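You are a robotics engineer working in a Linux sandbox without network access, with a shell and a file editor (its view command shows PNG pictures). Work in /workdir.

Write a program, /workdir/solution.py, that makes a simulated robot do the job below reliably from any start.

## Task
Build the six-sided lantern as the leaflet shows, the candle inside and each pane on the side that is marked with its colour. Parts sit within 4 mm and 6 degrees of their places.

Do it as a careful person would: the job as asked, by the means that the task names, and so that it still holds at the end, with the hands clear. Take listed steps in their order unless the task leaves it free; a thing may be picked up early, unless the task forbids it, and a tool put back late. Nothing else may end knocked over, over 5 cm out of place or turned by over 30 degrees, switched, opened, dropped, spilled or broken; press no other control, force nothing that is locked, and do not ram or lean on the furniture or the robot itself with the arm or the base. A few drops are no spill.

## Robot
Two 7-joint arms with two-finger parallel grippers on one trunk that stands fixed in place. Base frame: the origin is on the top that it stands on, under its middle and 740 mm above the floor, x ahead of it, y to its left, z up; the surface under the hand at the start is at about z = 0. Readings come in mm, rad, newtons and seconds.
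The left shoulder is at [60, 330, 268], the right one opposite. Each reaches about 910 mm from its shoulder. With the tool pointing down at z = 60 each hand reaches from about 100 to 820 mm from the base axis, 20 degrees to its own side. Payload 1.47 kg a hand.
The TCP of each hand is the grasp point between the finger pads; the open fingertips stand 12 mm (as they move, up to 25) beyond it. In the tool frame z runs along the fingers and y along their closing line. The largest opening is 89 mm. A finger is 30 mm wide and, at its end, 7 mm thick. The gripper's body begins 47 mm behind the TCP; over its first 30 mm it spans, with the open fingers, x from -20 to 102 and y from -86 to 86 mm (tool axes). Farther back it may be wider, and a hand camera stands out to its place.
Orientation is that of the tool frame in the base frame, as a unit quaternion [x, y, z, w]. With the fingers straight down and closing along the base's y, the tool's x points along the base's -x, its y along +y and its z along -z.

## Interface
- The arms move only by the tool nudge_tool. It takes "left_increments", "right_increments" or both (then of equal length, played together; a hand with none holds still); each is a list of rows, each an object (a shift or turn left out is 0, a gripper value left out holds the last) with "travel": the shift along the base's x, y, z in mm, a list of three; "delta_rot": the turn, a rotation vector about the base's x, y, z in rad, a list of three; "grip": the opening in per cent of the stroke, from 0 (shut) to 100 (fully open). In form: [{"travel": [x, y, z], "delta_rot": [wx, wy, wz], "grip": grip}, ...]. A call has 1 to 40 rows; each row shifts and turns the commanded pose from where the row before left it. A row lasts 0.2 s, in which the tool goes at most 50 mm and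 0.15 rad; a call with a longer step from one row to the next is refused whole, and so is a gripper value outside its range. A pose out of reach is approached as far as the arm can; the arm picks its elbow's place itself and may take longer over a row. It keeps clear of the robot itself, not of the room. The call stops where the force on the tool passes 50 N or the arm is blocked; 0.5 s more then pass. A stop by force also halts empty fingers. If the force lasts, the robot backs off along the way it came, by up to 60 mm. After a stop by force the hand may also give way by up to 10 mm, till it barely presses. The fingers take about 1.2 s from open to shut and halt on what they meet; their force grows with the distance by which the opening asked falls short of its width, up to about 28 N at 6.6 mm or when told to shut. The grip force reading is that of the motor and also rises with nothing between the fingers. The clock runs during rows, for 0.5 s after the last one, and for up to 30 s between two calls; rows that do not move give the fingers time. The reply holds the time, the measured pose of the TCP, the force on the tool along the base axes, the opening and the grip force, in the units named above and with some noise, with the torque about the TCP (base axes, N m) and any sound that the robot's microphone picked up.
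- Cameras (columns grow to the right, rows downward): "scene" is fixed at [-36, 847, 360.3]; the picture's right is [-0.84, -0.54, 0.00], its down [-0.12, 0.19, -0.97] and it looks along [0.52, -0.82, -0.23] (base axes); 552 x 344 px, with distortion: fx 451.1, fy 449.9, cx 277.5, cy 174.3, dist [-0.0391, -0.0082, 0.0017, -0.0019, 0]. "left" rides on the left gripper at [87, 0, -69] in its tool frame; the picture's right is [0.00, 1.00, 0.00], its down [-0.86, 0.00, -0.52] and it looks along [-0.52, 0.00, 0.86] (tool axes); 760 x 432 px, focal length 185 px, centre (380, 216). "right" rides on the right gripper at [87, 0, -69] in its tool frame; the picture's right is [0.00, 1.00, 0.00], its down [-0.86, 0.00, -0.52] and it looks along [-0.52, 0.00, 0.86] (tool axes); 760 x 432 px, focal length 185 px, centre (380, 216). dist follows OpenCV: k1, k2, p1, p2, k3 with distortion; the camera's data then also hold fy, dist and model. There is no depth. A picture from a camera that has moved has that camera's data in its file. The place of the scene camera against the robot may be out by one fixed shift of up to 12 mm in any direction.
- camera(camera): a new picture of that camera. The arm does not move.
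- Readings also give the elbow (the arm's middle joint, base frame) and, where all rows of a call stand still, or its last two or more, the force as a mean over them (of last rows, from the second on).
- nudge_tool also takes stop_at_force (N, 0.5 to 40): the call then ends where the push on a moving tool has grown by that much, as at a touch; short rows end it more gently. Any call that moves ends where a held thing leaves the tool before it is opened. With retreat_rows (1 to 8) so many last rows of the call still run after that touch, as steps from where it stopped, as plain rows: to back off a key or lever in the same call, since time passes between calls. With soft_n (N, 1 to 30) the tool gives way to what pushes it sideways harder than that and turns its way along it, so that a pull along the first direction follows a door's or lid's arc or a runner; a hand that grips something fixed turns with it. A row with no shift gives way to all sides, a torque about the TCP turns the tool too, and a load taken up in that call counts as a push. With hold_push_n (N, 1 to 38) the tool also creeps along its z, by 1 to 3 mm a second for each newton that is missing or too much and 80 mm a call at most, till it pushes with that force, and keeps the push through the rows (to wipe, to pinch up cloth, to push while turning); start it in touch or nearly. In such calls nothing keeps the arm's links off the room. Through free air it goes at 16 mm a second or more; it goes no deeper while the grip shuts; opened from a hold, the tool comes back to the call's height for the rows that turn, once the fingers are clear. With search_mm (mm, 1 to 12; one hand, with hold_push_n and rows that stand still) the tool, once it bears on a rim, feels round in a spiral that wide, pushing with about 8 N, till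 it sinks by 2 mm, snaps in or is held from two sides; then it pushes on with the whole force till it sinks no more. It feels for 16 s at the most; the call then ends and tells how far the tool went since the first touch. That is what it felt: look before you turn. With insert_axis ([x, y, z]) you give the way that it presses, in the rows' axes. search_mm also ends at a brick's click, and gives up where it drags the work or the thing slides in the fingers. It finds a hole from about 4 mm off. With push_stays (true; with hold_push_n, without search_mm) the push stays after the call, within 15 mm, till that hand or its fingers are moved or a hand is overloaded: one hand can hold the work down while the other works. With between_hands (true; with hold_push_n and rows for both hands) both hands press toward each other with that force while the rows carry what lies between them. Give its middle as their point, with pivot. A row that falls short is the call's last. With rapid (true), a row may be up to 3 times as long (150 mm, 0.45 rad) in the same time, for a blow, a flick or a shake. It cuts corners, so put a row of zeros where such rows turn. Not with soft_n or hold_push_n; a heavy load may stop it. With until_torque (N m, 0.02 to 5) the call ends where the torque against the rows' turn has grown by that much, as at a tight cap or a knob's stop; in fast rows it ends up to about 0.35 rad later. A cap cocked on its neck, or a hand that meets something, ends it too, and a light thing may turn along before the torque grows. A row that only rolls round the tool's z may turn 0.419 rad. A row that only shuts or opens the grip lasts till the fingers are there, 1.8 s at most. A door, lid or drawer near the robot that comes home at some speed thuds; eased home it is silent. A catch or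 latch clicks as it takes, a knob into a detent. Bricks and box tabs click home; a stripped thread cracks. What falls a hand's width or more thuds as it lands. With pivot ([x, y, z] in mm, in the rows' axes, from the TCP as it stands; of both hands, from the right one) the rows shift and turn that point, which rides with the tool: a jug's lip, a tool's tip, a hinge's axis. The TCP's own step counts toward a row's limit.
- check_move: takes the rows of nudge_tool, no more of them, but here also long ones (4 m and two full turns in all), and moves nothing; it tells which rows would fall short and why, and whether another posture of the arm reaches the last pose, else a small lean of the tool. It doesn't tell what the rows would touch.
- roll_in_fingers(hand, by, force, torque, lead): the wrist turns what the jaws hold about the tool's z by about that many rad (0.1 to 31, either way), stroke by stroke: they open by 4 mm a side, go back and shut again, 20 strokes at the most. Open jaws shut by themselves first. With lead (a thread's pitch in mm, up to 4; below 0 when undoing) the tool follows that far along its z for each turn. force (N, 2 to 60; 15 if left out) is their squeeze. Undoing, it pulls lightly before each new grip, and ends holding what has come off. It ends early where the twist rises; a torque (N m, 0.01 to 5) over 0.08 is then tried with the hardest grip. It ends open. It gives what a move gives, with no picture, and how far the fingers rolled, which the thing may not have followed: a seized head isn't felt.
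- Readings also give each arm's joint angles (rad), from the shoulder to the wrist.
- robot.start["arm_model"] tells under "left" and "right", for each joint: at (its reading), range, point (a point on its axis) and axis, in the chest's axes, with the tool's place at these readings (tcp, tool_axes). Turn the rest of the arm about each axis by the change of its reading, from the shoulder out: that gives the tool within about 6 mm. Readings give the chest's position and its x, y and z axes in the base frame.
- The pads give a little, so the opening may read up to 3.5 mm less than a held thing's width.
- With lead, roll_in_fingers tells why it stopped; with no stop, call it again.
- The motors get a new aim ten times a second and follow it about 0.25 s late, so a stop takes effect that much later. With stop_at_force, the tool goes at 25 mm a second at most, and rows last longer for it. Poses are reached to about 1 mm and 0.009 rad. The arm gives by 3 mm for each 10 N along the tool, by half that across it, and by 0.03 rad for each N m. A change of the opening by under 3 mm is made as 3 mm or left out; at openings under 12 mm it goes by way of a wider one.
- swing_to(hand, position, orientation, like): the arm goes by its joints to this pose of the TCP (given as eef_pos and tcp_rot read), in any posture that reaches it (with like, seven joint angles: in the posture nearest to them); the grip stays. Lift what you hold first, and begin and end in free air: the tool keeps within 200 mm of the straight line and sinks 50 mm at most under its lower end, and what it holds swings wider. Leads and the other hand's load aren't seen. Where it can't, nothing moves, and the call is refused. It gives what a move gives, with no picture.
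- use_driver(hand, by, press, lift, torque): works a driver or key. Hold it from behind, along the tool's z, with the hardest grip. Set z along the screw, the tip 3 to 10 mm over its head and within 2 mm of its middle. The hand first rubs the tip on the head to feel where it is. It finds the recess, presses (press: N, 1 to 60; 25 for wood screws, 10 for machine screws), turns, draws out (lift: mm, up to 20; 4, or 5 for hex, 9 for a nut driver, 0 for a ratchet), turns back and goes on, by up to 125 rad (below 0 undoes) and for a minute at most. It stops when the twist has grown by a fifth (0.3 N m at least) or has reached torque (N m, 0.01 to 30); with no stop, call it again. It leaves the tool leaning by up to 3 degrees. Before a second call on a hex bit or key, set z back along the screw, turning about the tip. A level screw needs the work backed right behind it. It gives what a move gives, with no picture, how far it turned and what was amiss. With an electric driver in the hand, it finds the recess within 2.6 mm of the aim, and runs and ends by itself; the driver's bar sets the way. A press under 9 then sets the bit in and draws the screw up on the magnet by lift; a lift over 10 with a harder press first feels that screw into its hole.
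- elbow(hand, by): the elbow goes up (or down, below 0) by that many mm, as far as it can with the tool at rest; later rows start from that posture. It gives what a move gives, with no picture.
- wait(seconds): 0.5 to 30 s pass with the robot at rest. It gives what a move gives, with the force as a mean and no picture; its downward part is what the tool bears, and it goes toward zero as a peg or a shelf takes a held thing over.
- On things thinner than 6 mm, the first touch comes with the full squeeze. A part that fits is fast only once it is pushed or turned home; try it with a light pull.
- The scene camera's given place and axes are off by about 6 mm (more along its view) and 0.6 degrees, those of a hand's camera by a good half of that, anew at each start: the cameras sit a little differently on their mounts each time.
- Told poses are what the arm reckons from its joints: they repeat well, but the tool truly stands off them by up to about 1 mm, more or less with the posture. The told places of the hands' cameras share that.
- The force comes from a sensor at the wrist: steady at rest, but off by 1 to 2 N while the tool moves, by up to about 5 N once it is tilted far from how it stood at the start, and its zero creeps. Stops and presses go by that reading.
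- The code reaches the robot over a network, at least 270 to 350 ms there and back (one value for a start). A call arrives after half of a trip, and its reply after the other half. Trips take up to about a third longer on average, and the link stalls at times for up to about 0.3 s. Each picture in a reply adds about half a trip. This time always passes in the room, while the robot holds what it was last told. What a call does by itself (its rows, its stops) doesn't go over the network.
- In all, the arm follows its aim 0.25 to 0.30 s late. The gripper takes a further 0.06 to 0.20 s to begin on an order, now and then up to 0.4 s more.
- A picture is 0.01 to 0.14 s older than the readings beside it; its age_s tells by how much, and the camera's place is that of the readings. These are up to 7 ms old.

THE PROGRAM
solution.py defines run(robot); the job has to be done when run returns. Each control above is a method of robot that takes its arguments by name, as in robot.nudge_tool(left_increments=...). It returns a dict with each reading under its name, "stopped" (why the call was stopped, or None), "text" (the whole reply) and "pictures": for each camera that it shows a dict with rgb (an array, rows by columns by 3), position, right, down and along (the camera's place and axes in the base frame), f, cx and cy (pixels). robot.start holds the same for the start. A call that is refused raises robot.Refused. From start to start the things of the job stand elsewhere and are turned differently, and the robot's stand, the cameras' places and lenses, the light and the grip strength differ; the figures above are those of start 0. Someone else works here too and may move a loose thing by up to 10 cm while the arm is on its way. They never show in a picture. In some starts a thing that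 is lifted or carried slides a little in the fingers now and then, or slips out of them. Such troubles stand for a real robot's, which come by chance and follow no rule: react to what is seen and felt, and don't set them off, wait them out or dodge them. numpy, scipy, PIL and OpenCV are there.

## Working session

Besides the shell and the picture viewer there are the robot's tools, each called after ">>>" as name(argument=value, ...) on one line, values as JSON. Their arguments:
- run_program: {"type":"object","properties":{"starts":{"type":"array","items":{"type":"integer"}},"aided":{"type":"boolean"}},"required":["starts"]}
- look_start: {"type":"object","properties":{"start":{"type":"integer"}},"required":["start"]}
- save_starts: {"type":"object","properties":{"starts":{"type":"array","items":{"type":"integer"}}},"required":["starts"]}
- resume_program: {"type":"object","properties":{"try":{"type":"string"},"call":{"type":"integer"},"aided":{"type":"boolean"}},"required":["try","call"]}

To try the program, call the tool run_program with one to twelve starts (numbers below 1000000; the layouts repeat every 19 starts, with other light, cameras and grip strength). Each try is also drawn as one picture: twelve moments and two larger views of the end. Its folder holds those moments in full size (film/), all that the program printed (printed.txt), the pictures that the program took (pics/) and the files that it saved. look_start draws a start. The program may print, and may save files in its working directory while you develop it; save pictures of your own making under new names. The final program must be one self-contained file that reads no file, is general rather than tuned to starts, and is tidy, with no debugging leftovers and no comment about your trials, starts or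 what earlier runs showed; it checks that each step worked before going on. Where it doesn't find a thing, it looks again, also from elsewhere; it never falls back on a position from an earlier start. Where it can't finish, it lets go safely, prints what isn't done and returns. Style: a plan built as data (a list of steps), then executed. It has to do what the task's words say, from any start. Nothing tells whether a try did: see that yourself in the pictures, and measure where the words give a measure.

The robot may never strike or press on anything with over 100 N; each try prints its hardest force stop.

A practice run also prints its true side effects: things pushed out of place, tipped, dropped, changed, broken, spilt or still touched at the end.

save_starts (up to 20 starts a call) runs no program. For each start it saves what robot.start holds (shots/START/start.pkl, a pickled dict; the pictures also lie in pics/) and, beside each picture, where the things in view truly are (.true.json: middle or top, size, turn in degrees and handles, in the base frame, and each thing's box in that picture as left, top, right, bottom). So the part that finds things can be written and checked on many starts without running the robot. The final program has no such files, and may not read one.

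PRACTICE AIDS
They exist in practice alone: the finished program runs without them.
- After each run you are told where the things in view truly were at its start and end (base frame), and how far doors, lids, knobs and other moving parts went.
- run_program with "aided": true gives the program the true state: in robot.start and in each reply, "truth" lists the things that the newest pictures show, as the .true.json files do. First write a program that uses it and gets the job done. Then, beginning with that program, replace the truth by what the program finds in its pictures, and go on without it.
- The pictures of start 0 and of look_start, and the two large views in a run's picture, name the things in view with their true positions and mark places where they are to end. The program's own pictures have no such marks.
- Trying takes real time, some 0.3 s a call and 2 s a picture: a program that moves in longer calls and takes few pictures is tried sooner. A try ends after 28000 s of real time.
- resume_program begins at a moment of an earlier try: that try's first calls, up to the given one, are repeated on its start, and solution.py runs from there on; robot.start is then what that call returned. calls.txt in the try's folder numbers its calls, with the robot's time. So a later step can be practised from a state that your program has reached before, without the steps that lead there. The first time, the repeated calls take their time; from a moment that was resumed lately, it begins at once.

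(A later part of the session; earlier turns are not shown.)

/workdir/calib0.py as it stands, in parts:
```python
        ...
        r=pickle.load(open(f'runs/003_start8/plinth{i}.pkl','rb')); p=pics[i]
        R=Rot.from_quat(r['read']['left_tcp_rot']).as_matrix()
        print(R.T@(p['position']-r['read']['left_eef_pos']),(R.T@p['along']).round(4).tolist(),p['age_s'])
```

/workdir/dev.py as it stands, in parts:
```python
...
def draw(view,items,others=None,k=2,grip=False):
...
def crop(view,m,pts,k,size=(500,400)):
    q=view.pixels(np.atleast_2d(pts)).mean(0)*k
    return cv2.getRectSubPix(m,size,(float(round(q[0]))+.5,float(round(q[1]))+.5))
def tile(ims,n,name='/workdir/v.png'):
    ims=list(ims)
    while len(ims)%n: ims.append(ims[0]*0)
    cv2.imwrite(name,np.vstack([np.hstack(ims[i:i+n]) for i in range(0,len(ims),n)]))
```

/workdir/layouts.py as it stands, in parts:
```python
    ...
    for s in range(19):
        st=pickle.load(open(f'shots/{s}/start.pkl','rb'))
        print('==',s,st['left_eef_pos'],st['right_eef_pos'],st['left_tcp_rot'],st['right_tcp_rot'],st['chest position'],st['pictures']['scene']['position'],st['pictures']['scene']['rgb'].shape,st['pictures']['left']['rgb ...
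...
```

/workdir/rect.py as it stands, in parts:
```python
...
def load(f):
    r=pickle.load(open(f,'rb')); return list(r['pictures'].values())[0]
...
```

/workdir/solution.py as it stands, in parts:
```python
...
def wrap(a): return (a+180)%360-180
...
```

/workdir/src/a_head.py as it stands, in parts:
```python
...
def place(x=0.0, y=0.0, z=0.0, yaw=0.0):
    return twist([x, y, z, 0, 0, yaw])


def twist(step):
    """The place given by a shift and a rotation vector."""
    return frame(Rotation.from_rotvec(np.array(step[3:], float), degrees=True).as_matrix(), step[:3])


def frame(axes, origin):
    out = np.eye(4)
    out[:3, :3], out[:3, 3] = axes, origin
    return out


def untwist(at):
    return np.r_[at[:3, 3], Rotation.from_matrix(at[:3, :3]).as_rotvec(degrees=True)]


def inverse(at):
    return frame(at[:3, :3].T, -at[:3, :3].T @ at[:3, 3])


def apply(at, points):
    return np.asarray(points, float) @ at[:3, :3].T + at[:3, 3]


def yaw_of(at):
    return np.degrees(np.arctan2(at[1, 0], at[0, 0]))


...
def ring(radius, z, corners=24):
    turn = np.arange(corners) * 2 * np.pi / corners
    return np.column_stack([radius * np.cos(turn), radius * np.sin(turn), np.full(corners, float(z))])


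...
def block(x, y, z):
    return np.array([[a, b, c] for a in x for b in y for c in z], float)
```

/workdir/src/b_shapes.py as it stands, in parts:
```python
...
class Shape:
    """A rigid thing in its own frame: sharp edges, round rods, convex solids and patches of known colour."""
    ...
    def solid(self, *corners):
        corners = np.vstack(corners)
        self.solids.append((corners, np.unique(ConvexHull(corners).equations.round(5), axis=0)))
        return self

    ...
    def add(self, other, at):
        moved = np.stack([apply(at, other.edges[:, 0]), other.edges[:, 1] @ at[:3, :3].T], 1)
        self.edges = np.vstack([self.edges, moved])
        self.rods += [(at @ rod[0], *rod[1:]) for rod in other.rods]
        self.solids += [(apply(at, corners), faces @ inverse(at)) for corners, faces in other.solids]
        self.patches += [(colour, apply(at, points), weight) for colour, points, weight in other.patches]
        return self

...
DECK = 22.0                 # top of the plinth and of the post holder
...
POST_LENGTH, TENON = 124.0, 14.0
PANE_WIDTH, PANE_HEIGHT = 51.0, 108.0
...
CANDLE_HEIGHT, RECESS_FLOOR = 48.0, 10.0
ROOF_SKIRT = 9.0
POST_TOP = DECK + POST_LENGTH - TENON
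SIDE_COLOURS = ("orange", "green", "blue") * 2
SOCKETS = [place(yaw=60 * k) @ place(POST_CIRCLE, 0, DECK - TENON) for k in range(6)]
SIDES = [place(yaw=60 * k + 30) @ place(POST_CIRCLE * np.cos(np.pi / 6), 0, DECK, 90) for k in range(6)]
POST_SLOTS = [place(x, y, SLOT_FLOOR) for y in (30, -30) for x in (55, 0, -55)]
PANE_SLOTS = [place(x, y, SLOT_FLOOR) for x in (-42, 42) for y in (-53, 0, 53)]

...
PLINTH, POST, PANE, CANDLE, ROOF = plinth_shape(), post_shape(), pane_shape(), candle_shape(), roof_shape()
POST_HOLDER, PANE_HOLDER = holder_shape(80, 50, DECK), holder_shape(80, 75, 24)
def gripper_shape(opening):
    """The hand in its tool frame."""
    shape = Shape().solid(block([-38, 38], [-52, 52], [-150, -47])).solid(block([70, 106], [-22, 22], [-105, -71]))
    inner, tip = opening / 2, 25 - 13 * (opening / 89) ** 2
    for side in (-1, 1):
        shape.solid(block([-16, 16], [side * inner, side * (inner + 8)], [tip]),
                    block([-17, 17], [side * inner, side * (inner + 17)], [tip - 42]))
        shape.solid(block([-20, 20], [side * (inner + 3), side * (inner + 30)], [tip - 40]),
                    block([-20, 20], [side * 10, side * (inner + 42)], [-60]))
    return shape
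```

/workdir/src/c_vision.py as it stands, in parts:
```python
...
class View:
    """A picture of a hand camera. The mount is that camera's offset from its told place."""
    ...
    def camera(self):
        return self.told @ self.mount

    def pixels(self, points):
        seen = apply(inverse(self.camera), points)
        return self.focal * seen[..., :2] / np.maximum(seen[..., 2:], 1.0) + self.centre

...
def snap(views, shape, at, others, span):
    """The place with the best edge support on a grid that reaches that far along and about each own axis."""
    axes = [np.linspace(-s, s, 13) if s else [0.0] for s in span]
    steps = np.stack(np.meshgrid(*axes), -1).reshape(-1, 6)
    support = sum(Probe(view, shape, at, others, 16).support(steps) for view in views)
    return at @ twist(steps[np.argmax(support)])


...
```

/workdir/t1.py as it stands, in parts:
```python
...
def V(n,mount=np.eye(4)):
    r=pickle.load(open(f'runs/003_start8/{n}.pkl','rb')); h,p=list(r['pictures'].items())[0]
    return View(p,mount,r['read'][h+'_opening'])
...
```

View /workdir/v.png

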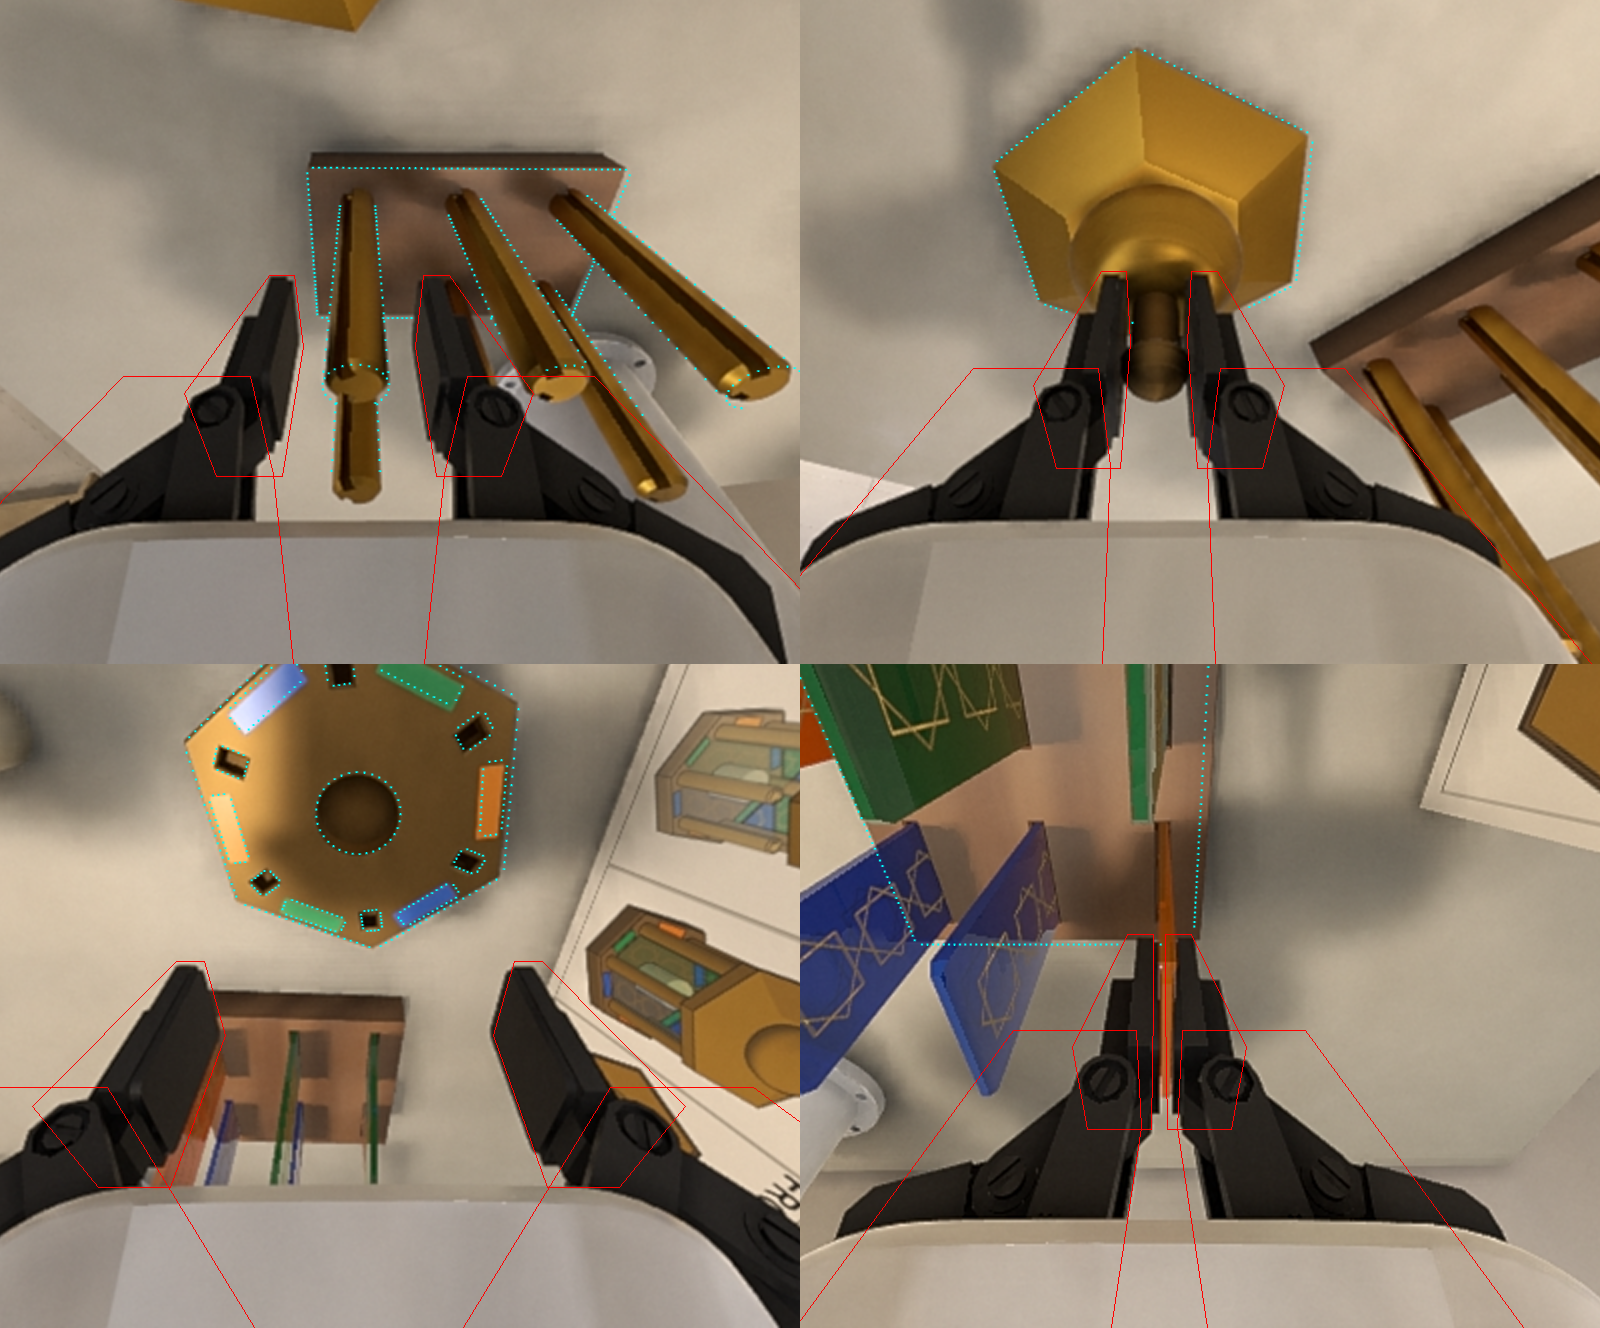

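```bash
cd /workdir; python3 - <<'E'
import re
s=open('src/b_shapes.py').read()
s=s.replace('''    shape = Shape().solid(block([-38, 38], [-52, 52], [-150, -47])).solid(block([70, 106], [-22, 22], [-105, -71]))
''','''    shape = Shape().solid(block([-38, 38], [-52, 52], [-150, -47]))
''').replace('''block([-20, 20], [side * (inner + 3), side * (inner + 30)], [tip - 40]),
                    block([-20, 20], [side * 10, side * (inner + 42)], [-60]))''','''block([-18, 18], [side * (inner + 3), side * (inner + 20)], [tip - 40]),
                    block([-18, 18], [side * 10, side * (inner / 2 + 62)], [-60]))''')
open('src/b_shapes.py','w').write(s)
exec(open('dev.py').read())
A=[]
for s in range(19):
    st=pickle.load(open(f'shots/{s}/start.pkl','rb'))
    for h in('left','right'):
        v=View(st['pictures'][h],np.eye(4),88)
        T=frame(Rotation.from_quat(st[h+'_tcp_rot']).as_matrix(),st[h+'_eef_pos'])
        A.append(untwist(inverse(T)@v.tool))
A=np.array(A); print(A[::2].mean(0),A[1::2].mean(0),A.std(0))
print(untwist(CAMERA_IN_TOOL@np.eye(4)), apply(twist(A.mean(0)),[87,0,-69]))
E
python3 t1.py
```

```text
[-0.18  0.05 -0.12  0.   -0.01 -0.  ] [-0.15 -0.19 -0.14  0.   -0.01  0.01] [0.72 0.8  0.19 0.06 0.06 0.04]
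[ 87.     0.   -69.   -24.37 -24.37  87.58] [ 86.84  -0.06 -69.12]
[array([351.1 ,  98.23, 120.21]), array([351.37,  87.84,  50.28]), array([310.36, 127.78,  49.83]), array([351.06, 168.  ,  50.32]), array([351.52, 127.87, 100.96])] [np.float64(0.2303246068708819), np.float64(0.5896289330789742), np.float64(0.28770096956354757), np.float64(0.24937739465209235), np.float64(0.21615992353636987)]
351.08 128.01 0.00 yaw 156.98 lean 0.00 (np.float64(0.9441552295314718), 2113, array([0.02, 0.02, 0.  , 0.  , 0.  , 0.14])) [-0.31 -0.3  -2.85 -0.03  0.75 -0.59] 0.10361456871032715
351.06 127.97 0.00 yaw 156.91 lean 0.00 (np.float64(0.9305555555555556), 432, array([0.07, 0.07, 0.  , 0.  , 0.  , 0.1 ]))
351.07 128.02 0.00 yaw 157.00 lean 0.00 (np.float64(0.9376498800959233), 417, array([0.04, 0.04, 0.  , 0.  , 0.  , 0.06]))
351.11 127.97 0.00 yaw 156.97 lean 0.00 (np.float64(0.9663461538461539), 416, array([0.04, 0.05, 0.  , 0.  , 0.  , 0.06]))
351.09 128.07 0.00 yaw 156.98 lean 0.00 (np.float64(0.9759615384615384), 416, array([0.04, 0.04, 0.  , 0.  , 0.  , 0.06]))
351.03 127.92 0.00 yaw 156.97 lean 0.00 (np.float64(0.9259259259259259), 432, array([0.07, 0.07, 0.  , 0.  , 0.  , 0.1 ]))
post_hi 234.78 405.38 0.00 yaw -104.49 lean 0.00 (np.float64(0.8383128295254832), 569, array([0.1 , 0.12, 0.  , 0.  , 0.  , 0.11]))
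    [55.   29.95] (np.float64(0.9743589743589743), 78)    [-0.03 29.95] (np.float64(0.8589743589743589), 78)    [-54.97  30.12] (np.float64(0.5384615384615384), 78)    [ 55.18 -29.66] (np.float64(0.717948717948718), 78)    [  0.68 -32.02] (np.float64(0.9302325581395349), 43)    [-55.   -30.12] (np.float64(0.6794871794871795), 78)
post_mid 234.68 405.46 0.00 yaw -104.46 lean 0.00 (np.float64(0.886), 500, array([0.08, 0.1 , 0.  , 0.  , 0.  , 0.1 ]))
    [55.28 29.83] (np.float64(0.9487179487179487), 78)    [ 0.02 30.  ] (np.float64(0.8461538461538461), 78)    [-55.04  30.  ] (np.float64(0.717948717948718), 78)    [ 55.16 -29.9 ] (np.float64(0.7162162162162162), 74)    [  0.05 -30.77] (np.float64(1.0), 19)    [-55.08 -30.09] (np.float64(0.7051282051282052), 78)
post_lo 234.51 405.46 0.00 yaw -104.52 lean 0.00 (np.float64(0.8862433862433863), 378, array([0.08, 0.1 , 0.  , 0.  , 0.  , 0.1 ]))
    [55.01 30.06] (np.float64(0.9178082191780822), 73)    [ 0.07 30.13] (np.float64(0.8181818181818182), 66)    [-55.08  30.22] (np.float64(0.7567567567567568), 74)    [ 53.94 -29.29] (np.float64(0.8444444444444444), 45)    [ -0.6  -30.26] (np.float64(1.0), 2)    [-54.82 -30.38] (np.float64(0.36), 50)
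roof_hi 429.10 439.71 0.00 yaw -53.73 lean 0.00 (np.float64(1.0), 151, array([0.18, 0.16, 0.  , 0.  , 0.  , 0.32]))
roof_lo 428.73 440.02 0.00 yaw -53.72 lean 0.00 (np.float64(0.9369369369369369), 111, array([0.13, 0.12, 0.  , 0.  , 0.  , 0.27]))
roof_grip 430.02 440.70 0.00 yaw -53.58 lean 0.00 (np.float64(0.8793103448275862), 116, array([0.15, 0.12, 0.  , 0.  , 0.  , 0.27]))
```

```bash
cd /workdir; python3 - <<'E'
exec(open('dev.py').read())
for s in range(0,19,2):
    st=pickle.load(open(f'shots/{s}/start.pkl','rb'))
    print(s,*[(h[0],View(st['pictures'][h],np.eye(4),88).tool[:3,3]-st[h+'_eef_pos'],np.array(st['arm_model'][h]['tcp'])+st['chest position']-st[h+'_eef_pos']) for h in('left','right')])
for f in sorted(glob.glob('runs/003_start8/*.pkl')):
    r=pickle.load(open(f,'rb')); h,p=list(r['pictures'].items())[0]
    print(os.path.basename(f)[:-4],h[0],View(p,np.eye(4),88).tool[:3,3]-r['read'][h+'_eef_pos'],end='; ')
E
```

```text
0 ('l', array([-0.22, -0.45,  0.28]), array([0. , 0.1, 0.2])) ('r', array([ 0.43, -1.48,  0.21]), array([ 0.1, -0.2,  0.2]))
2 ('l', array([-0.36,  0.35,  0.02]), array([ 0. ,  0. , -0.1])) ('r', array([-0.46, -0.46,  0.25]), array([0.2, 0.2, 0.2]))
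4 ('l', array([ 0.86,  0.47, -0.22]), array([ 0.1,  0.3, -0.4])) ('r', array([0.46, 1.36, 0.08]), array([ 0. ,  0.2, -0.1]))
6 ('l', array([ 0.62, -0.55,  0.25]), array([0., 0., 0.])) ('r', array([1.59, 0.21, 0.16]), array([-0.1, -0.1, -0.1]))
8 ('l', array([1.28, 0.29, 0.2 ]), array([-0. ,  0.3, -0.1])) ('r', array([1.16, 1.51, 0.18]), array([ 0. ,  0.2, -0.2]))
10 ('l', array([1.03, 0.22, 0.04]), array([0.1, 0.3, 0. ])) ('r', array([0.76, 1.09, 0.17]), array([0.1, 0. , 0.1]))
12 ('l', array([-0.53,  0.46,  0.06]), array([-0.1,  0.2,  0.2])) ('r', array([-1.05, -0.48, -0.07]), array([0.2, 0. , 0.1]))
14 ('l', array([-0.3 ,  0.01,  0.22]), array([ 0. , -0.2,  0.1])) ('r', array([-0.52, -0.53,  0.11]), array([0. , 0.1, 0. ]))
16 ('l', array([-0.06, -0.61,  0.35]), array([-0.1,  0.1, -0.2])) ('r', array([ 0.98, -1.07,  0.18]), array([ 0. ,  0.1, -0.1]))
18 ('l', array([0.19, 0.82, 0.42]), array([ 0.1, -0. ,  0.1])) ('r', array([-1.16, -0.01,  0.07]), array([ 0.1, -0.1,  0.1]))
pane_grip r [1.04 1.11 0.39]; pane_hi r [0.95 0.84 0.24]; pane_lift r [0.25 0.76 0.87]; pane_lo r [0.94 1.3  0.69]; pane_side0 l [ 0.29  0.23 -0.48]; pane_side1 l [ 0.7  -0.08  0.18]; plinth0 l [ 1.   -0.17  0.41]; plinth1 l [ 0.77 -0.26  0.08]; plinth2 l [ 0.76 -0.12  0.03]; plinth3 l [1.06 0.5  0.42]; plinth4 l [1.32 0.37 0.06]; post_grip l [0.49 0.13 0.21]; post_hi l [ 0.75 -0.4   0.09]; post_lift l [ 0.59 -0.16  0.64]; post_lift2 l [ 0.76  0.14 -0.04]; post_lo l [0.18 0.23 0.22]; post_mid l [0.57 0.06 0.44]; post_side0 r [ 0.96  1.3  -0.02]; post_side1 r [1.02 1.61 0.03]; roof_grip l [0.74 0.47 0.22]; roof_hi l [0.44 0.34 0.25]; roof_lift l [ 1.07  0.43 -0.11]; roof_lo l [0.55 0.07 1.07]; roof_side0 r [ 1.03  1.05 -0.15]; roof_side1 r [1.18 1.   0.28]; 
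```

```bash
cd /workdir; sed -i 's/for y in (-53, 0, 53)/for y in (-55, 0, 55)/' src/b_shapes.py
cat > src/e_hands.py <<'E'

# ---------------------------------------------------------------- moving

TOOL_DOWN = np.diag([-1.0, 1.0, -1.0, 1.0])
STROKE = 89.0
TRAVEL_HEIGHT = 280.0


class Trouble(Exception):
    """A step did not go as planned."""


def tool_at(spot, heading, z=None):
    """The tool pointing down at this spot, its camera looking along the heading."""
    return place(spot[0], spot[1], spot[2] if z is None else z, heading) @ TOOL_DOWN


def heading_of(tool):
    _, _, z, w = Rotation.from_matrix((tool @ TOOL_DOWN)[:3, :3]).as_quat()
    return np.degrees(2 * np.arctan2(z, w))


def raised(at, by):
    return place(z=by) @ at


def at_height(at, z):
    return raised(at, z - at[2, 3])


def blend(a, b, share):
    turn = Rotation.from_matrix(b[:3, :3] @ a[:3, :3].T).as_rotvec()
    return frame(Rotation.from_rotvec(turn * share).as_matrix() @ a[:3, :3], a[:3, 3] + (b[:3, 3] - a[:3, 3]) * share)


def straight(a, b, step=40.0, turn=7.0):
    change = untwist(inverse(a) @ b)
    count = int(max(1, np.ceil(np.linalg.norm(change[:3]) / step), np.ceil(np.linalg.norm(change[3:]) / turn)))
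    return [blend(a, b, (k + 1) / count) for k in range(count)]


def rows_along(start, path):
    return [{"travel": (b[:3, 3] - a[:3, 3]).tolist(),
             "delta_rot": Rotation.from_matrix(b[:3, :3] @ a[:3, :3].T).as_rotvec().tolist()}
            for a, b in zip([start] + path, path)]


class Hand:
    """One arm with its gripper and camera. Its places are those that its camera reckons with."""

    def __init__(self, robot, name, readings):
        self.robot, self.name, self.readings = robot, name, readings
        self.side = 1 if name == "left" else -1
        self.shoulder = np.add(robot.start["arm_model"][name]["point"][0], robot.start["chest position"])[:2]
        self.mount = np.eye(4)
        self.offset = np.zeros(3)

    def read(self, what):
        return self.readings[f"{self.name}_{what}"]

    @property
    def at(self):
        return frame(Rotation.from_quat(self.read("tcp_rot")).as_matrix(), self.offset + self.read("eef_pos"))

    def polar(self, at):
        x, y = at[:2, 3] - self.shoulder
        return np.hypot(x, y), np.degrees(np.arctan2(y, x))

    def wrist(self, at):
        """The wrist's turn from the middle of its range, where the camera looks back at the shoulder."""
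        return wrap(heading_of(at) - self.polar(at)[1] - 180)

    def arc(self, a, b, wrist=None, step=40.0, turn=7.5):
        """A path round the shoulder on which the wrist does not pass its stop."""
        ends = np.array([[*self.polar(at), at[2, 3], self.wrist(at)] for at in (a, b)])
        if wrist is not None:
            ends[0, 3] = wrist + wrap(ends[0, 3] - wrist)
        leans = [at @ inverse(tool_at(at[:3, 3], heading_of(at))) for at in (a, b)]
        radius, azimuth, z, wrist = ends[1] - ends[0]
        length = np.linalg.norm([radius, np.radians(azimuth) * ends[:, 0].max(), z])
        angle = np.hypot(azimuth + wrist, np.linalg.norm(untwist(inverse(leans[0]) @ leans[1])[3:]))
        count = int(max(1, np.ceil(length / step), np.ceil(angle / turn)))
        path = []
        for share in (np.arange(count) + 1) / count:
            radius, azimuth, z, wrist = ends[0] + (ends[1] - ends[0]) * share
            spot = np.r_[self.shoulder + radius * place(yaw=azimuth)[:2, 0], z]
            upright = tool_at(spot, azimuth + wrist + 180)
            path.append(frame(blend(*leans, share)[:3, :3] @ upright[:3, :3], spot))
        return path

    def route(self, goal, **pace):
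        """The path to the goal: up if need be, across at a safe height, and down."""
        here = self.at
        wrist = self.side * np.degrees(self.read("joint angles")[6])
        over_here, over_goal = (at_height(at, max(at[2, 3], TRAVEL_HEIGHT)) for at in (here, goal))
        return (straight(here, over_here, **pace) + self.arc(over_here, over_goal, wrist, **pace)
                + straight(over_goal, goal, **pace))

    def send(self, rows, opening=None, **options):
        """Plays the rows, and returns why they were stopped, if they were."""
        if opening is not None:
            rows = [dict(row, grip=float(np.clip(100 * opening / STROKE, 0, 100))) for row in rows]
        for first in range(0, len(rows), 40):
            reply = self.robot.nudge_tool(**{f"{self.name}_increments": rows[first:first + 40]}, **options)
            self.readings.update(reply)
            if reply["stopped"]:
                return reply["stopped"]
        return None

    def follow(self, path, opening=None):
        stopped = self.send(rows_along(self.at, path) + [{"travel": [0, 0, 0]}] * 2, opening)
        miss = untwist(inverse(path[-1]) @ self.at)
        if stopped or np.linalg.norm(miss[:3]) > 8 or np.linalg.norm(miss[3:]) > 4:
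            raise Trouble(f"the {self.name} arm did not get there ({stopped or 'out of reach'})")

    def travel(self, goal, opening=None):
        self.follow(self.route(goal), opening)

    def glide(self, goal, opening=None, step=25.0):
        self.follow(straight(self.at, goal, step), opening)

    def settle(self, goal, within=0.3):
        """Comes to the goal as closely as the joints allow."""
        for attempt in range(5):
            miss = untwist(inverse(self.at) @ goal)
            if np.linalg.norm(miss[:2]) < within + 0.04 * attempt and abs(miss[2]) < 1 and abs(miss[3:]).max() < 0.35:
                return
            self.glide(goal, step=12)

    def shift(self, by, step, opening=None, **options):
        """A straight move from the commanded place, which leaves a sideways press as it is."""
        count = int(max(1, np.ceil(np.linalg.norm(by) / step)))
        return self.send([{"travel": (np.array(by, float) / count).tolist()}] * count, opening, **options)

    def grip(self, opening):
        self.send([{}], opening)
        return self.read("opening")

    def can_follow(self, path):
        reply = self.robot.check_move(**{f"{self.name}_increments": rows_along(self.at, path)})
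        return not reply.get("would fall short")

    def look(self):
        view = View(self.robot.camera(camera=self.name)["pictures"][self.name], self.mount, self.read("opening"))
        self.offset = view.tool[:3, 3] - self.read("eef_pos")
        return view

E
cat > proto.py <<'E'

import pickle
LOG=[]
class Spy:
    def __init__(s,robot): s.r=robot; s.start=robot.start; s.Refused=robot.Refused; s.n=0; s.last=robot.start; s.tag=''
    def __getattr__(s,name):
        def call(**kw):
            r=getattr(s.r,name)(**kw); s.n+=1
            if name=='camera':
                h=kw['camera']; p=dict(r['pictures'][h])
                pickle.dump(dict(p=p,hand=h,read={k:v for k,v in s.last.items() if k not in('pictures','text','truth')},truth=r.get('truth'),tag=s.tag),open(f'p{s.n:03d}.pkl','wb'))
                s.truth=r.get('truth')
            elif name=='check_move': 
                if r.get('would fall short') or s.n<40: print('   check',r['text'][:250])
            else:
                s.last=r
                if r['stopped']: print(f'   [{s.n}] stopped',r['stopped'][:90])
                if 'sound' in r['text'] or 'heard' in r['text']: print('   SOUND',[l for l in r['text'].split('\n') if 'sound' in l or 'heard' in l])
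                LOG.append(r['left_elbow']+r['right_elbow'])
            return r
        return call
def ps(at): return '%.2f %.2f %.2f yaw %.2f'%(*at[:3,3],yaw_of(at))
def run(robot):
    np.set_printoptions(precision=2,suppress=True,linewidth=200)
    robot=Spy(robot); rd=dict(robot.start)
    H={n:Hand(robot,n,rd) for n in('left','right')}; L,R=H['left'],H['right']
    PARK={'left':tool_at([100,800,330],-90),'right':tool_at([390,-330,330],180)}
    T=list(robot.start['truth'])
    def park(h):
        if gap(h.at,PARK[h.name])>10: h.travel(PARK[h.name],20)
    for h,y in((L,330),(R,-200)):
        h.travel(tool_at([450,y,330],180),89); robot.tag='survey'; h.look(); T+=robot.truth
    def true(name):
        t=[t for t in T if t['name']==name][-1]; return place(*t['centre'][:2],0,t['yaw'])
    def mean(name):
        c={tuple(t['centre']):t for t in T if name in t['name'] and 'holder' not in t['name']}
        return place(*np.mean([k[:2] for k in c],0),0,list(c.values())[0]['yaw'])
    W=dict(plinth=true('lantern plinth'),posts=mean('post'),panes=mean('pane'),candle=true('flameless votive'),roof=true('lantern roof'))
    inside=dict(plinth=[],posts=[(POST,s) for s in POST_SLOTS],panes=[(GL,s) for s in PANE_SLOTS],candle=[],roof=[])
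    base=dict(plinth=PLINTH,posts=POST_HOLDER,panes=PANE_HOLDER,candle=CANDLE,roof=ROOF)
    def shape(n):
        s=Shape().add(base[n],np.eye(4))
        for a,b in inside[n]: s.add(a,b)
        return s
    def others(n,held=None):
        s=Shape()
        for k in W:
            if k!=n: s.add(shape(k),W[k])
        if held: s.add(*held)
        return s
    def see(h,n,tag,held=None):
        robot.tag=tag; v=h.look(); o=others(n,held and (held[0],v.tool@held[1])); s=shape(n)
        name=dict(plinth='lantern plinth',candle='flameless votive',roof='lantern roof',posts='post holder',panes='pane holder')[n]
        for t in robot.truth:
            if t['name']==name and np.hypot(*(W[n][:2,3]-t['centre'][:2]))>5: print('MOVED',name,t['centre']); W[n]=place(*t['centre'][:2],0,t['yaw'])
        fr=np.array([20,20,0,0,0,20.*(n!='candle')])
        f=fit([v],s,snap([v],s,W[n],o,fr*.25),o,fr); W[n]=f.at
        print(f'  [{robot.n}] {tag} {n} {ps(f.at)} share {f.share:.2f} of {f.count} off {h.offset}'); return v
    for h,o in((R,L),(L,R)):
        park(o); vs=[]
        for i,(w,z) in enumerate(((100,260),(100,170),(0,170),(-100,170))):
            hd=h.polar(W['plinth'])[1]+180+w*(-h.side)
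            g=tool_at(W['plinth'][:3,3]+30*place(yaw=hd)[:3,0],hd,z)
            if i==0: h.travel(g,89)
            else: h.follow(h.arc(h.at,g))
            robot.tag='calib'; vs.append(h.look())
        f=fit(vs,PLINTH,W['plinth'],others('plinth'),mount_freedom=np.array([3,3,3,.6,.6,.6]),reaches=(6,4,2.5,1.5,1,1))
        h.mount=vs[0].mount; W['plinth']=f.at; print('calib',h.name,untwist(h.mount),ps(f.at),f.share)
    def choose(src,dst,turns,depth,order):
        """src, dst: part places; grasp at depth above the part's foot"""
        for h in order:
            c=[]
            for t in turns:
                g=tool_at([0,0,depth],t)
                for d in dst:
                    a,b=src@g,d@g
                    c.append((max(abs(h.wrist(a)),abs(h.wrist(b))),t,d,a,b))
            c.sort(key=lambda x:x[0])
            if not 170<h.polar(src)[0]<800: continue
            park(H['left' if h is R else 'right'])
            for cost,t,d,a,b in c[:4]:
                if cost>135: break
                ua,ub=at_height(a,TRAVEL_HEIGHT),at_height(b,TRAVEL_HEIGHT)
                if h.can_follow(h.route(a,step=150,turn=45)+[ua]+h.arc(ua,ub,step=150,turn=45)+[b]):
                    print(' chose',h.name,t,round(h.wrist(a)),round(h.wrist(b))); return h,tool_at([0,0,depth],t),d
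        raise Trouble('no way')
    def carry(n,part,local,dsts,turns,depth,opening,mouth,order):
        h,g,d=choose(W[n]@local,[W['plinth']@d for d in dsts],turns,depth,order); d=inverse(W['plinth'])@d
        h.travel(at_height(W[n]@local@g,max(200,(local@g)[2,3]+70)),opening); see(h,n,'pick_hi')
        h.glide(raised(W[n]@local@g,42 if n!='candle' else 50)); see(h,n,'pick_mid')
        h.glide(W[n]@local@g,step=12); h.settle(W[n]@local@g)
        w=h.grip(0); robot.tag='gripped'; v=h.look(); held=inverse(v.tool)@W[n]@local
        print('  grip',w,h.read('gripper_force'),h.read('ft_force'),untwist(held@g))
        held=inverse(g)@twist([0,0,0,0,0,0]); held[0,3]=(inverse(v.tool)@W[n]@local@place(z=depth))[0,3]; held[2,3]=(inverse(v.tool)@W[n]@local)[2,3]
        if n in('candle','roof'): del W[n]
        else: inside[n]=[x for x in inside[n] if x[1] is not local]
        h.shift([0,0,25],5)
        goal=lambda:W['plinth']@d@inverse(held)
        if n=='roof':
            h.travel(at_height(goal(),265)@place(0,120,0)); see(h,'plinth','aside',(part,held)); h.glide(raised(goal(),mouth+10))
            robot.tag='place_roof'; h.look()
        else:
            h.travel(at_height(goal(),TRAVEL_HEIGHT)); see(h,'plinth','place_hi',(part,held))
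            h.glide(raised(goal(),mouth+12)); see(h,'plinth','place_mid',(part,held))
        print('  opening',h.read('opening'),h.read('ft_force'),h.read('moment'))
        for dx,dy in((0,0),(0,1),(0,-1),(1,0),(-1,0)):
            h.settle(raised(goal(),mouth+3)@place(dx,dy)); print('  aim miss',untwist(inverse(h.at)@goal()))
            st=h.shift([0,0,-12],1.5,stop_at_force=4)
            if not st: st=h.shift([0,0,-(mouth-9+3)],1.5 if mouth<20 else 4,stop_at_force=4)
            short=h.at[2,3]-goal()[2,3]
            print('  short',round(short,2),'F',h.read('ft_force'),h.read('moment'),'miss',untwist(inverse(h.at)@goal()))
            if short<3: break
            robot.tag='stuck'; h.look()
            h.shift([0,0,mouth+3-short],5)
        else: raise Trouble('stuck')
        h.grip(opening); h.shift([0,0,45],10); inside['plinth'].append((GL if part is PANE else part,d))
        h.glide(raised(h.at,15)); see(h,'plinth','after')
    try:
        near=lambda at:sorted(H.values(),key=lambda h:h.polar(at)[0])
        print('CANDLE'); 
        ca=W['candle']; ob=np.vstack([apply(W['posts'],[s[:3,3] for s in POST_SLOTS]),apply(W['panes'],[s[:3,3] for s in PANE_SLOTS]),[[60,330,0],[60,-330,0],[0,0,0],[max(ca[0,3]+70,490),ca[1,3],0]]])[:,:2]
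        def clear(t):
            p=apply(ca@tool_at([0,0,0],t),[(0,75,0),(0,-75,0),(95,0,0),(-20,0,0),(50,0,0),(0,40,0),(0,-40,0)])[:,:2]; return np.linalg.norm(p[:,None]-ob,axis=2).min()
        ts=sorted(range(0,360,15),key=lambda t:-clear(t)); ts=[t for t in ts if clear(t)>min(55,clear(ts[0])-5)]
        carry('candle',CANDLE,np.eye(4),[place(0,0,RECESS_FLOOR,a) for a in range(0,360,45)],ts,50,62,DECK-RECESS_FLOOR,near(ca))
        for k in range(6):
            print('POST',k); carry('posts',POST,POST_SLOTS[k],[SOCKETS[k]],[-90,-60,-120,0,90,120,60,180],POST_LENGTH-12,36,TENON,[L,R])
        slots=dict(orange=[0,5],green=[1,2],blue=[3,4])
        for k in (2,1,0,5,4,3):
            c=SIDE_COLOURS[k]; print('PANE',k,c)
            carry('panes',PANE,PANE_SLOTS[slots[c].pop(0)],[SIDES[k],SIDES[k]@place(yaw=180)],[0,180],PANE_HEIGHT-10,22,POST_TOP-DECK,[R,L])
        print('ROOF'); carry('roof',ROOF,np.eye(4),[place(0,0,POST_TOP-ROOF_SKIRT,a) for a in range(0,360,60)],[t for t in range(0,360,15) if 60<abs(wrap(t+yaw_of(W['roof'])))<100],95,45,ROOF_SKIRT,[L,R])
        park(L); park(R)
    except Trouble as e: print('TROUBLE',e)
    print('elbows',np.min(LOG,0),np.max(LOG,0))
GL=Shape().solid(block([-25.5,25.5],[-2,2],[0,16]),block([-25.5,25.5],[-5,5],[108]))
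E
cat src/[a-y]_*.py proto.py > solution.py
```

```text
(no output)
```

>>> run_program(starts=[0], aided=true)

```text
start 0: the program ran to its end; ended at 129 s after 65 calls; force stops 0; side effects: hex candle is still touched; picture: runs/005_start0/film.png
truly, at the start (base frame, mm): lantern plinth middle [448.0, 64.0, 11.0], turned -6.0 degrees; lantern post middle [193.0, 278.0, 70.0], turned -59.0 degrees; lantern post middle [222.0, 231.0, 70.0], turned -59.0 degrees; lantern post middle [250.0, 184.0, 70.0], turned -59.0 degrees; lantern post middle [245.0, 309.0, 70.0], turned -59.0 degrees; lantern post middle [273.0, 262.0, 70.0], turned -59.0 degrees; lantern post middle [302.0, 215.0, 70.0], turned -59.0 degrees; orange pane middle [415.0, -73.0, 62.0], turned -103.0 degrees; green pane middle [469.0, -86.0, 62.0], turned -103.0 degrees; blue pane middle [396.0, -155.0, 62.0], turned -103.0 degrees; orange pane middle [503.0, -181.0, 62.0], turned -103.0 degrees; green pane middle [518.0, -98.0, 62.0], turned -103.0 degrees; blue pane middle [449.0, -168.0, 62.0], turned -103.0 degrees; flameless votive middle [222.0, 70.0, 34.0], turned -107.0 degrees; lantern roof middle [539.0, 352.0, 51.0], turned 161.0 degrees; post holder middle [247.0, 247.0, 11.0], turned -59.0 degrees
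truly, at the end (base frame, mm): lantern plinth middle [446.0, 65.0, 11.0], turned -6.0 degrees; lantern post middle [193.0, 278.0, 70.0], turned -59.0 degrees; lantern post middle [222.0, 231.0, 70.0], turned -59.0 degrees; lantern post middle [250.0, 184.0, 70.0], turned -59.0 degrees; lantern post middle [245.0, 309.0, 70.0], turned -59.0 degrees; lantern post middle [273.0, 262.0, 70.0], turned -59.0 degrees; lantern post middle [302.0, 215.0, 70.0], turned -59.0 degrees; orange pane middle [415.0, -73.0, 62.0], turned -103.0 degrees; green pane middle [469.0, -86.0, 62.0], turned -103.0 degrees; blue pane middle [396.0, -155.0, 62.0], turned -103.0 degrees; orange pane middle [503.0, -181.0, 62.0], turned -103.0 degrees; green pane middle [518.0, -98.0, 62.0], turned -103.0 degrees; blue pane middle [449.0, -168.0, 62.0], turned -103.0 degrees; flameless votive middle [446.0, 66.0, 50.0], turned -97.0 degrees; lantern roof middle [539.0, 352.0, 51.0], turned 161.0 degrees; pane holder middle [457.0, -127.0, 12.0], turned -103.0 degrees
calib right [-2.26  2.79  2.95 -0.15 -0.22 -0.03] 448.51 62.70 0.00 yaw -5.59 0.9432870370370371
calib left [-1.06 -0.35 -5.11 -0.01 -0.28 -0.14] 447.74 64.20 0.00 yaw -5.96 0.8802083333333334
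CANDLE
   check every row is in reach
 chose left 240 11 -2
  [25] pick_hi candle 221.80 70.14 0.00 yaw -107.00 share 0.93 of 58 off [-0.59 -0.38  0.44]
  [27] pick_mid candle 221.76 70.61 0.00 yaw -107.00 share 0.80 of 56 off [-0.51 -0.07  0.57]
  grip 37.6 26.6 [0.0, 0.1, 0.2] [ 0.17 -0.38  0.03  0.12  0.22 -0.35]
  [33] place_hi plinth 447.94 64.21 0.00 yaw -5.91 share 0.83 of 432 off [-1.05 -0.42  0.16]
  [35] place_mid plinth 447.90 64.58 0.00 yaw -5.96 share 0.92 of 285 off [-0.67 -0.22  0.38]
  opening 37.6 [-0.2, -0.1, -0.2] [0.01, -0.03, 0.0]
  aim miss [ 0.2  -0.27 15.15  0.    0.   -0.29]
   [37] stopped stopped in row 8 (left hand): the force on the tool changed by as much as was asked; the c
  short 7.45 F [-0.4, 0.2, 0.4] [0.0, 0.0, 0.0] miss [-0.28 -0.28  7.45  0.04  0.11 -0.29]
  aim miss [-0.18 -0.93 14.84 -0.07  0.14  0.21]
   [42] stopped stopped in row 8 (left hand): the force on the tool changed by as much as was asked; the c
  short 6.94 F [-0.3, 0.7, 0.3] [-0.02, 0.01, 0.0] miss [-0.39 -0.7   6.94  0.04  0.11  0.21]
  aim miss [ 0.17  0.63 15.41  0.11 -0.04 -0.15]
   [48] stopped stopped in row 8 (left hand): the force on the tool changed by as much as was asked; the c
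  short 6.91 F [-1.4, -1.0, 0.6] [-0.06, 0.04, -0.01] miss [-0.17  0.66  6.91  0.04  0.11  0.07]
  aim miss [-0.98  0.06 14.74 -0.29 -0.15 -0.29]
   [55] stopped stopped in row 3 (left hand): the force on the tool changed by as much as was asked; the c
  short 14.94 F [-2.4, 1.5, 0.4] [0.03, 0.07, 0.01] miss [-1.41  0.06 14.94 -0.33  0.11 -0.26]
  aim miss [ 0.93  0.11 14.97 -0.04 -0.11  0.07]
   [63] stopped stopped in row 7 (left hand): the force on the tool changed by as much as was asked; the c
  short 7.06 F [3.1, -0.6, -0.8] [-0.05, -0.19, 0.0] miss [1.13 0.25 7.06 0.14 0.44 0.07]
TROUBLE stuck
elbows [ -17.   254.1  538.   -20.9 -434.9  524.9] [ 160.1  407.   565.8  180.  -208.1  565. ]
```

```bash
cd /workdir; cat >> dev.py <<'E'
def LV(run,n,mount=None):
    r=pickle.load(open(glob.glob(f'/workdir/runs/{run:03d}_*/p{n:03d}.pkl')[0],'rb'))
    v=View(r['p'],r.get('mount',np.eye(4)) if mount is None else twist(mount),r['read'][r['hand']+'_opening']); v.rec=r; return v
def ortho(v,at,hw,hh,s):
    j,i=np.meshgrid(np.arange(-hw,hw,s),np.arange(hh,-hh,-s))
    q=v.pixels(apply(at,np.stack([j,i,0*j],-1))).astype(np.float32)
    return cv2.remap(v.rgb[...,::-1].astype(np.uint8),q[...,0],q[...,1],cv2.INTER_CUBIC)
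E
cat > t2.py <<'E'
exec(open('dev.py').read())
def V(n,mount=np.eye(4)):
    r=pickle.load(open(f'runs/003_start8/{n}.pkl','rb')); h,p=list(r['pictures'].items())[0]
    return View(p,mount,r['read'][h+'_opening'])
M=twist([-0.31,-0.3,-2.85,-0.03,0.75,-0.59])
ims=[]
for n in('plinth1','plinth3'):
    v=V(n,M); P=place(351.08,128,0,157); m=(255*(ortho(v,P@place(z=22),25,25,.1)/255)**.6).astype(np.uint8)
    for z,c in((16,(0,255,0)),(8,(255,255,0))):
        X=apply(P,ring(19.75,z,40)); e=v.camera[:3,3]; X=e+(X-e)*((22-e[2])/(z-e[2])); X=apply(inverse(P),X)
        for x,y,_ in X: cv2.circle(m,(int(250+x*10),int(250-y*10)),1,c,-1)
    ims.append(m)
v=LV(5,38); ims.append(crop(v,draw(v,[],k=4),[448,64,40],4,(500,500)))
tile(ims,3)
E
ls runs/005_start0/*.pkl | tr '\n' ' '; python3 t2.py
```

```text
runs/005_start0/p002.pkl runs/005_start0/p004.pkl runs/005_start0/p007.pkl runs/005_start0/p009.pkl runs/005_start0/p011.pkl runs/005_start0/p013.pkl runs/005_start0/p016.pkl runs/005_start0/p018.pkl runs/005_start0/p020.pkl runs/005_start0/p022.pkl runs/005_start0/p025.pkl runs/005_start0/p027.pkl runs/005_start0/p030.pkl runs/005_start0/p033.pkl runs/005_start0/p035.pkl runs/005_start0/p038.pkl runs/005_start0/p043.pkl runs/005_start0/p049.pkl runs/005_start0/p056.pkl runs/005_start0/p064.pkl 
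```

View /workdir/v.png

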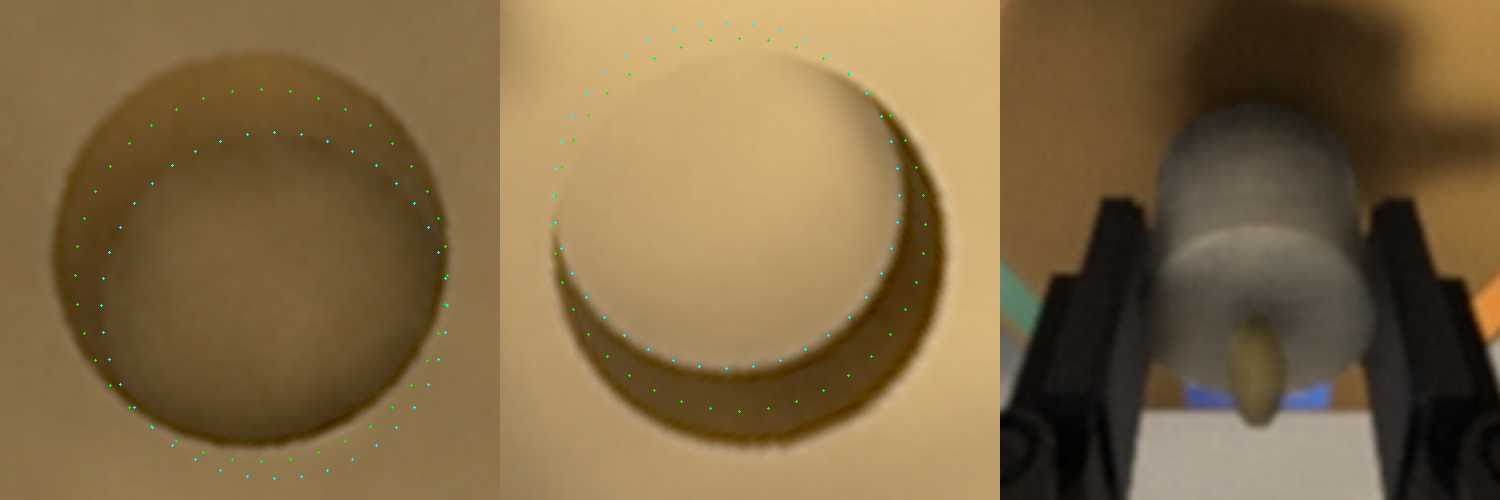

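```bash
cd /workdir; cat > solution.py <<'E'
def run(robot):
    print(list(robot.start))
    for i in range(22):
        r=robot.nudge_tool(left_increments=[{'travel':[0,0,-1]},{},{}])
        print(r['left_eef_pos'],r['left_ft_force'],r['left_opening'],r['stopped'],[l for l in r['text'].split('\n') if not l.startswith(('left','right','chest','time'))],[t['centre'] for t in r['truth'] if 'votive' in t['name']])
        if r['left_ft_force'][2]>35: break
    r=robot.nudge_tool(left_increments=[{'grip':70}])
    r=robot.nudge_tool(left_increments=[{'travel':[0,0,20]}]*4)
E
```

```text
(no output)
```

>>> resume_program(try="runs/005_start0", call=37, aided=true)

```text
start 0: the program ran to its end; ended at 127 s after 24 calls; force stops 0; side effects: none; picture: runs/006_start0/film.png
truly, at the start (base frame, mm): lantern plinth middle [448.0, 64.0, 11.0], turned -6.0 degrees; lantern post middle [193.0, 278.0, 70.0], turned -59.0 degrees; lantern post middle [222.0, 231.0, 70.0], turned -59.0 degrees; lantern post middle [250.0, 184.0, 70.0], turned -59.0 degrees; lantern post middle [245.0, 309.0, 70.0], turned -59.0 degrees; lantern post middle [273.0, 262.0, 70.0], turned -59.0 degrees; lantern post middle [302.0, 215.0, 70.0], turned -59.0 degrees; orange pane middle [415.0, -73.0, 62.0], turned -103.0 degrees; green pane middle [469.0, -86.0, 62.0], turned -103.0 degrees; blue pane middle [396.0, -155.0, 62.0], turned -103.0 degrees; orange pane middle [503.0, -181.0, 62.0], turned -103.0 degrees; green pane middle [518.0, -98.0, 62.0], turned -103.0 degrees; blue pane middle [449.0, -168.0, 62.0], turned -103.0 degrees; flameless votive middle [222.0, 70.0, 34.0], turned -107.0 degrees; lantern roof middle [539.0, 352.0, 51.0], turned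 161.0 degrees; post holder middle [247.0, 247.0, 11.0], turned -59.0 degrees
truly, at the end (base frame, mm): lantern plinth middle [449.0, 64.0, 11.0], turned -6.0 degrees; lantern post middle [193.0, 278.0, 70.0], turned -59.0 degrees; lantern post middle [222.0, 231.0, 70.0], turned -59.0 degrees; lantern post middle [250.0, 184.0, 70.0], turned -59.0 degrees; lantern post middle [245.0, 309.0, 70.0], turned -59.0 degrees; lantern post middle [273.0, 262.0, 70.0], turned -59.0 degrees; lantern post middle [302.0, 215.0, 70.0], turned -59.0 degrees; orange pane middle [415.0, -73.0, 62.0], turned -103.0 degrees; green pane middle [469.0, -86.0, 62.0], turned -103.0 degrees; blue pane middle [396.0, -155.0, 62.0], turned -103.0 degrees; orange pane middle [503.0, -181.0, 62.0], turned -103.0 degrees; green pane middle [518.0, -98.0, 62.0], turned -103.0 degrees; blue pane middle [449.0, -168.0, 62.0], turned -103.0 degrees; flameless votive middle [449.0, 64.0, 42.0], turned -98.0 degrees; lantern roof middle [539.0, 352.0, 51.0], turned 161.0 degrees; pane holder middle [457.0, -127.0, 12.0], turned -103.0 degrees
['stopped', 'text', 'time_s', 'left_eef_pos', 'left_tcp_rot', 'left_ft_force', 'left_moment', 'left_opening', 'left_gripper_force', 'left_joint angles', 'left_elbow', 'right_eef_pos', 'right_tcp_rot', 'right_ft_force', 'right_moment', 'right_opening', 'right_gripper_force', 'right_joint angles', 'right_elbow', "left joints allow a turn about the tool's z of", 'chest position', 'chest axes', 'stopped in row 8 (left hand)', 'truth', 'pictures', 'arm_model']
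[448.7, 64.5, 66.7] [-0.9, 0.6, 2.6] 37.6 None [] [[449.0, 64.0, 42.0]]
[448.7, 64.5, 66.7] [-1.7, 1.3, 4.9] 37.6 None [] [[449.0, 64.0, 42.0]]
[448.7, 64.5, 66.7] [-2.9, 2.0, 7.1] 37.6 None [] [[449.0, 64.0, 42.0]]
[448.7, 64.5, 66.7] [-3.8, 2.6, 9.3] 37.6 None [] [[449.0, 64.0, 42.0]]
[448.7, 64.4, 66.7] [-4.8, 3.2, 11.4] 37.6 None [] [[449.0, 64.0, 42.0]]
[448.7, 64.4, 66.7] [-5.9, 3.9, 13.4] 37.6 None [] [[449.0, 64.0, 42.0]]
[448.8, 64.3, 66.7] [-6.6, 4.5, 15.7] 37.6 None [] [[449.0, 64.0, 42.0]]
[448.8, 64.3, 66.7] [-7.7, 5.2, 17.9] 37.6 None [] [[449.0, 64.0, 42.0]]
[448.8, 64.3, 66.7] [-8.7, 5.9, 19.9] 37.6 None [] [[449.0, 64.0, 42.0]]
[448.8, 64.3, 66.7] [-9.6, 6.6, 22.1] 37.6 None [] [[449.0, 64.0, 42.0]]
[448.8, 64.3, 66.7] [-10.7, 7.2, 24.3] 37.6 None [] [[449.0, 64.0, 42.0]]
[448.8, 64.3, 66.7] [-11.6, 7.8, 26.3] 37.6 None [] [[449.0, 64.0, 42.0]]
[448.9, 64.2, 66.4] [-12.1, 8.1, 27.8] 37.6 None [] [[449.0, 64.0, 42.0]]
[449.0, 64.2, 66.3] [-12.0, 8.0, 27.6] 37.6 None [] [[449.0, 64.0, 42.0]]
[449.0, 64.1, 65.9] [-11.5, 7.2, 28.9] 37.6 None [] [[449.0, 64.0, 42.0]]
[449.7, 64.0, 65.0] [-11.3, 7.1, 29.1] 37.6 None [] [[449.0, 64.0, 42.0]]
[449.9, 63.7, 64.3] [-10.4, 7.9, 29.3] 37.6 None [] [[449.0, 64.0, 42.0]]
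[449.9, 63.6, 64.0] [-9.8, 6.9, 29.5] 37.6 None [] [[449.0, 64.0, 42.0]]
[450.1, 63.4, 63.1] [-10.1, 6.9, 29.6] 37.6 None [] [[449.0, 64.0, 42.0]]
[450.6, 62.9, 62.0] [-9.6, 6.7, 29.8] 37.6 None [] [[449.0, 64.0, 42.0]]
[450.6, 62.8, 61.2] [-9.5, 6.7, 29.7] 37.6 None [] [[449.0, 64.0, 42.0]]
[450.9, 62.9, 60.7] [-9.1, 5.9, 30.0] 37.6 None [] [[449.0, 64.0, 42.0]]
```

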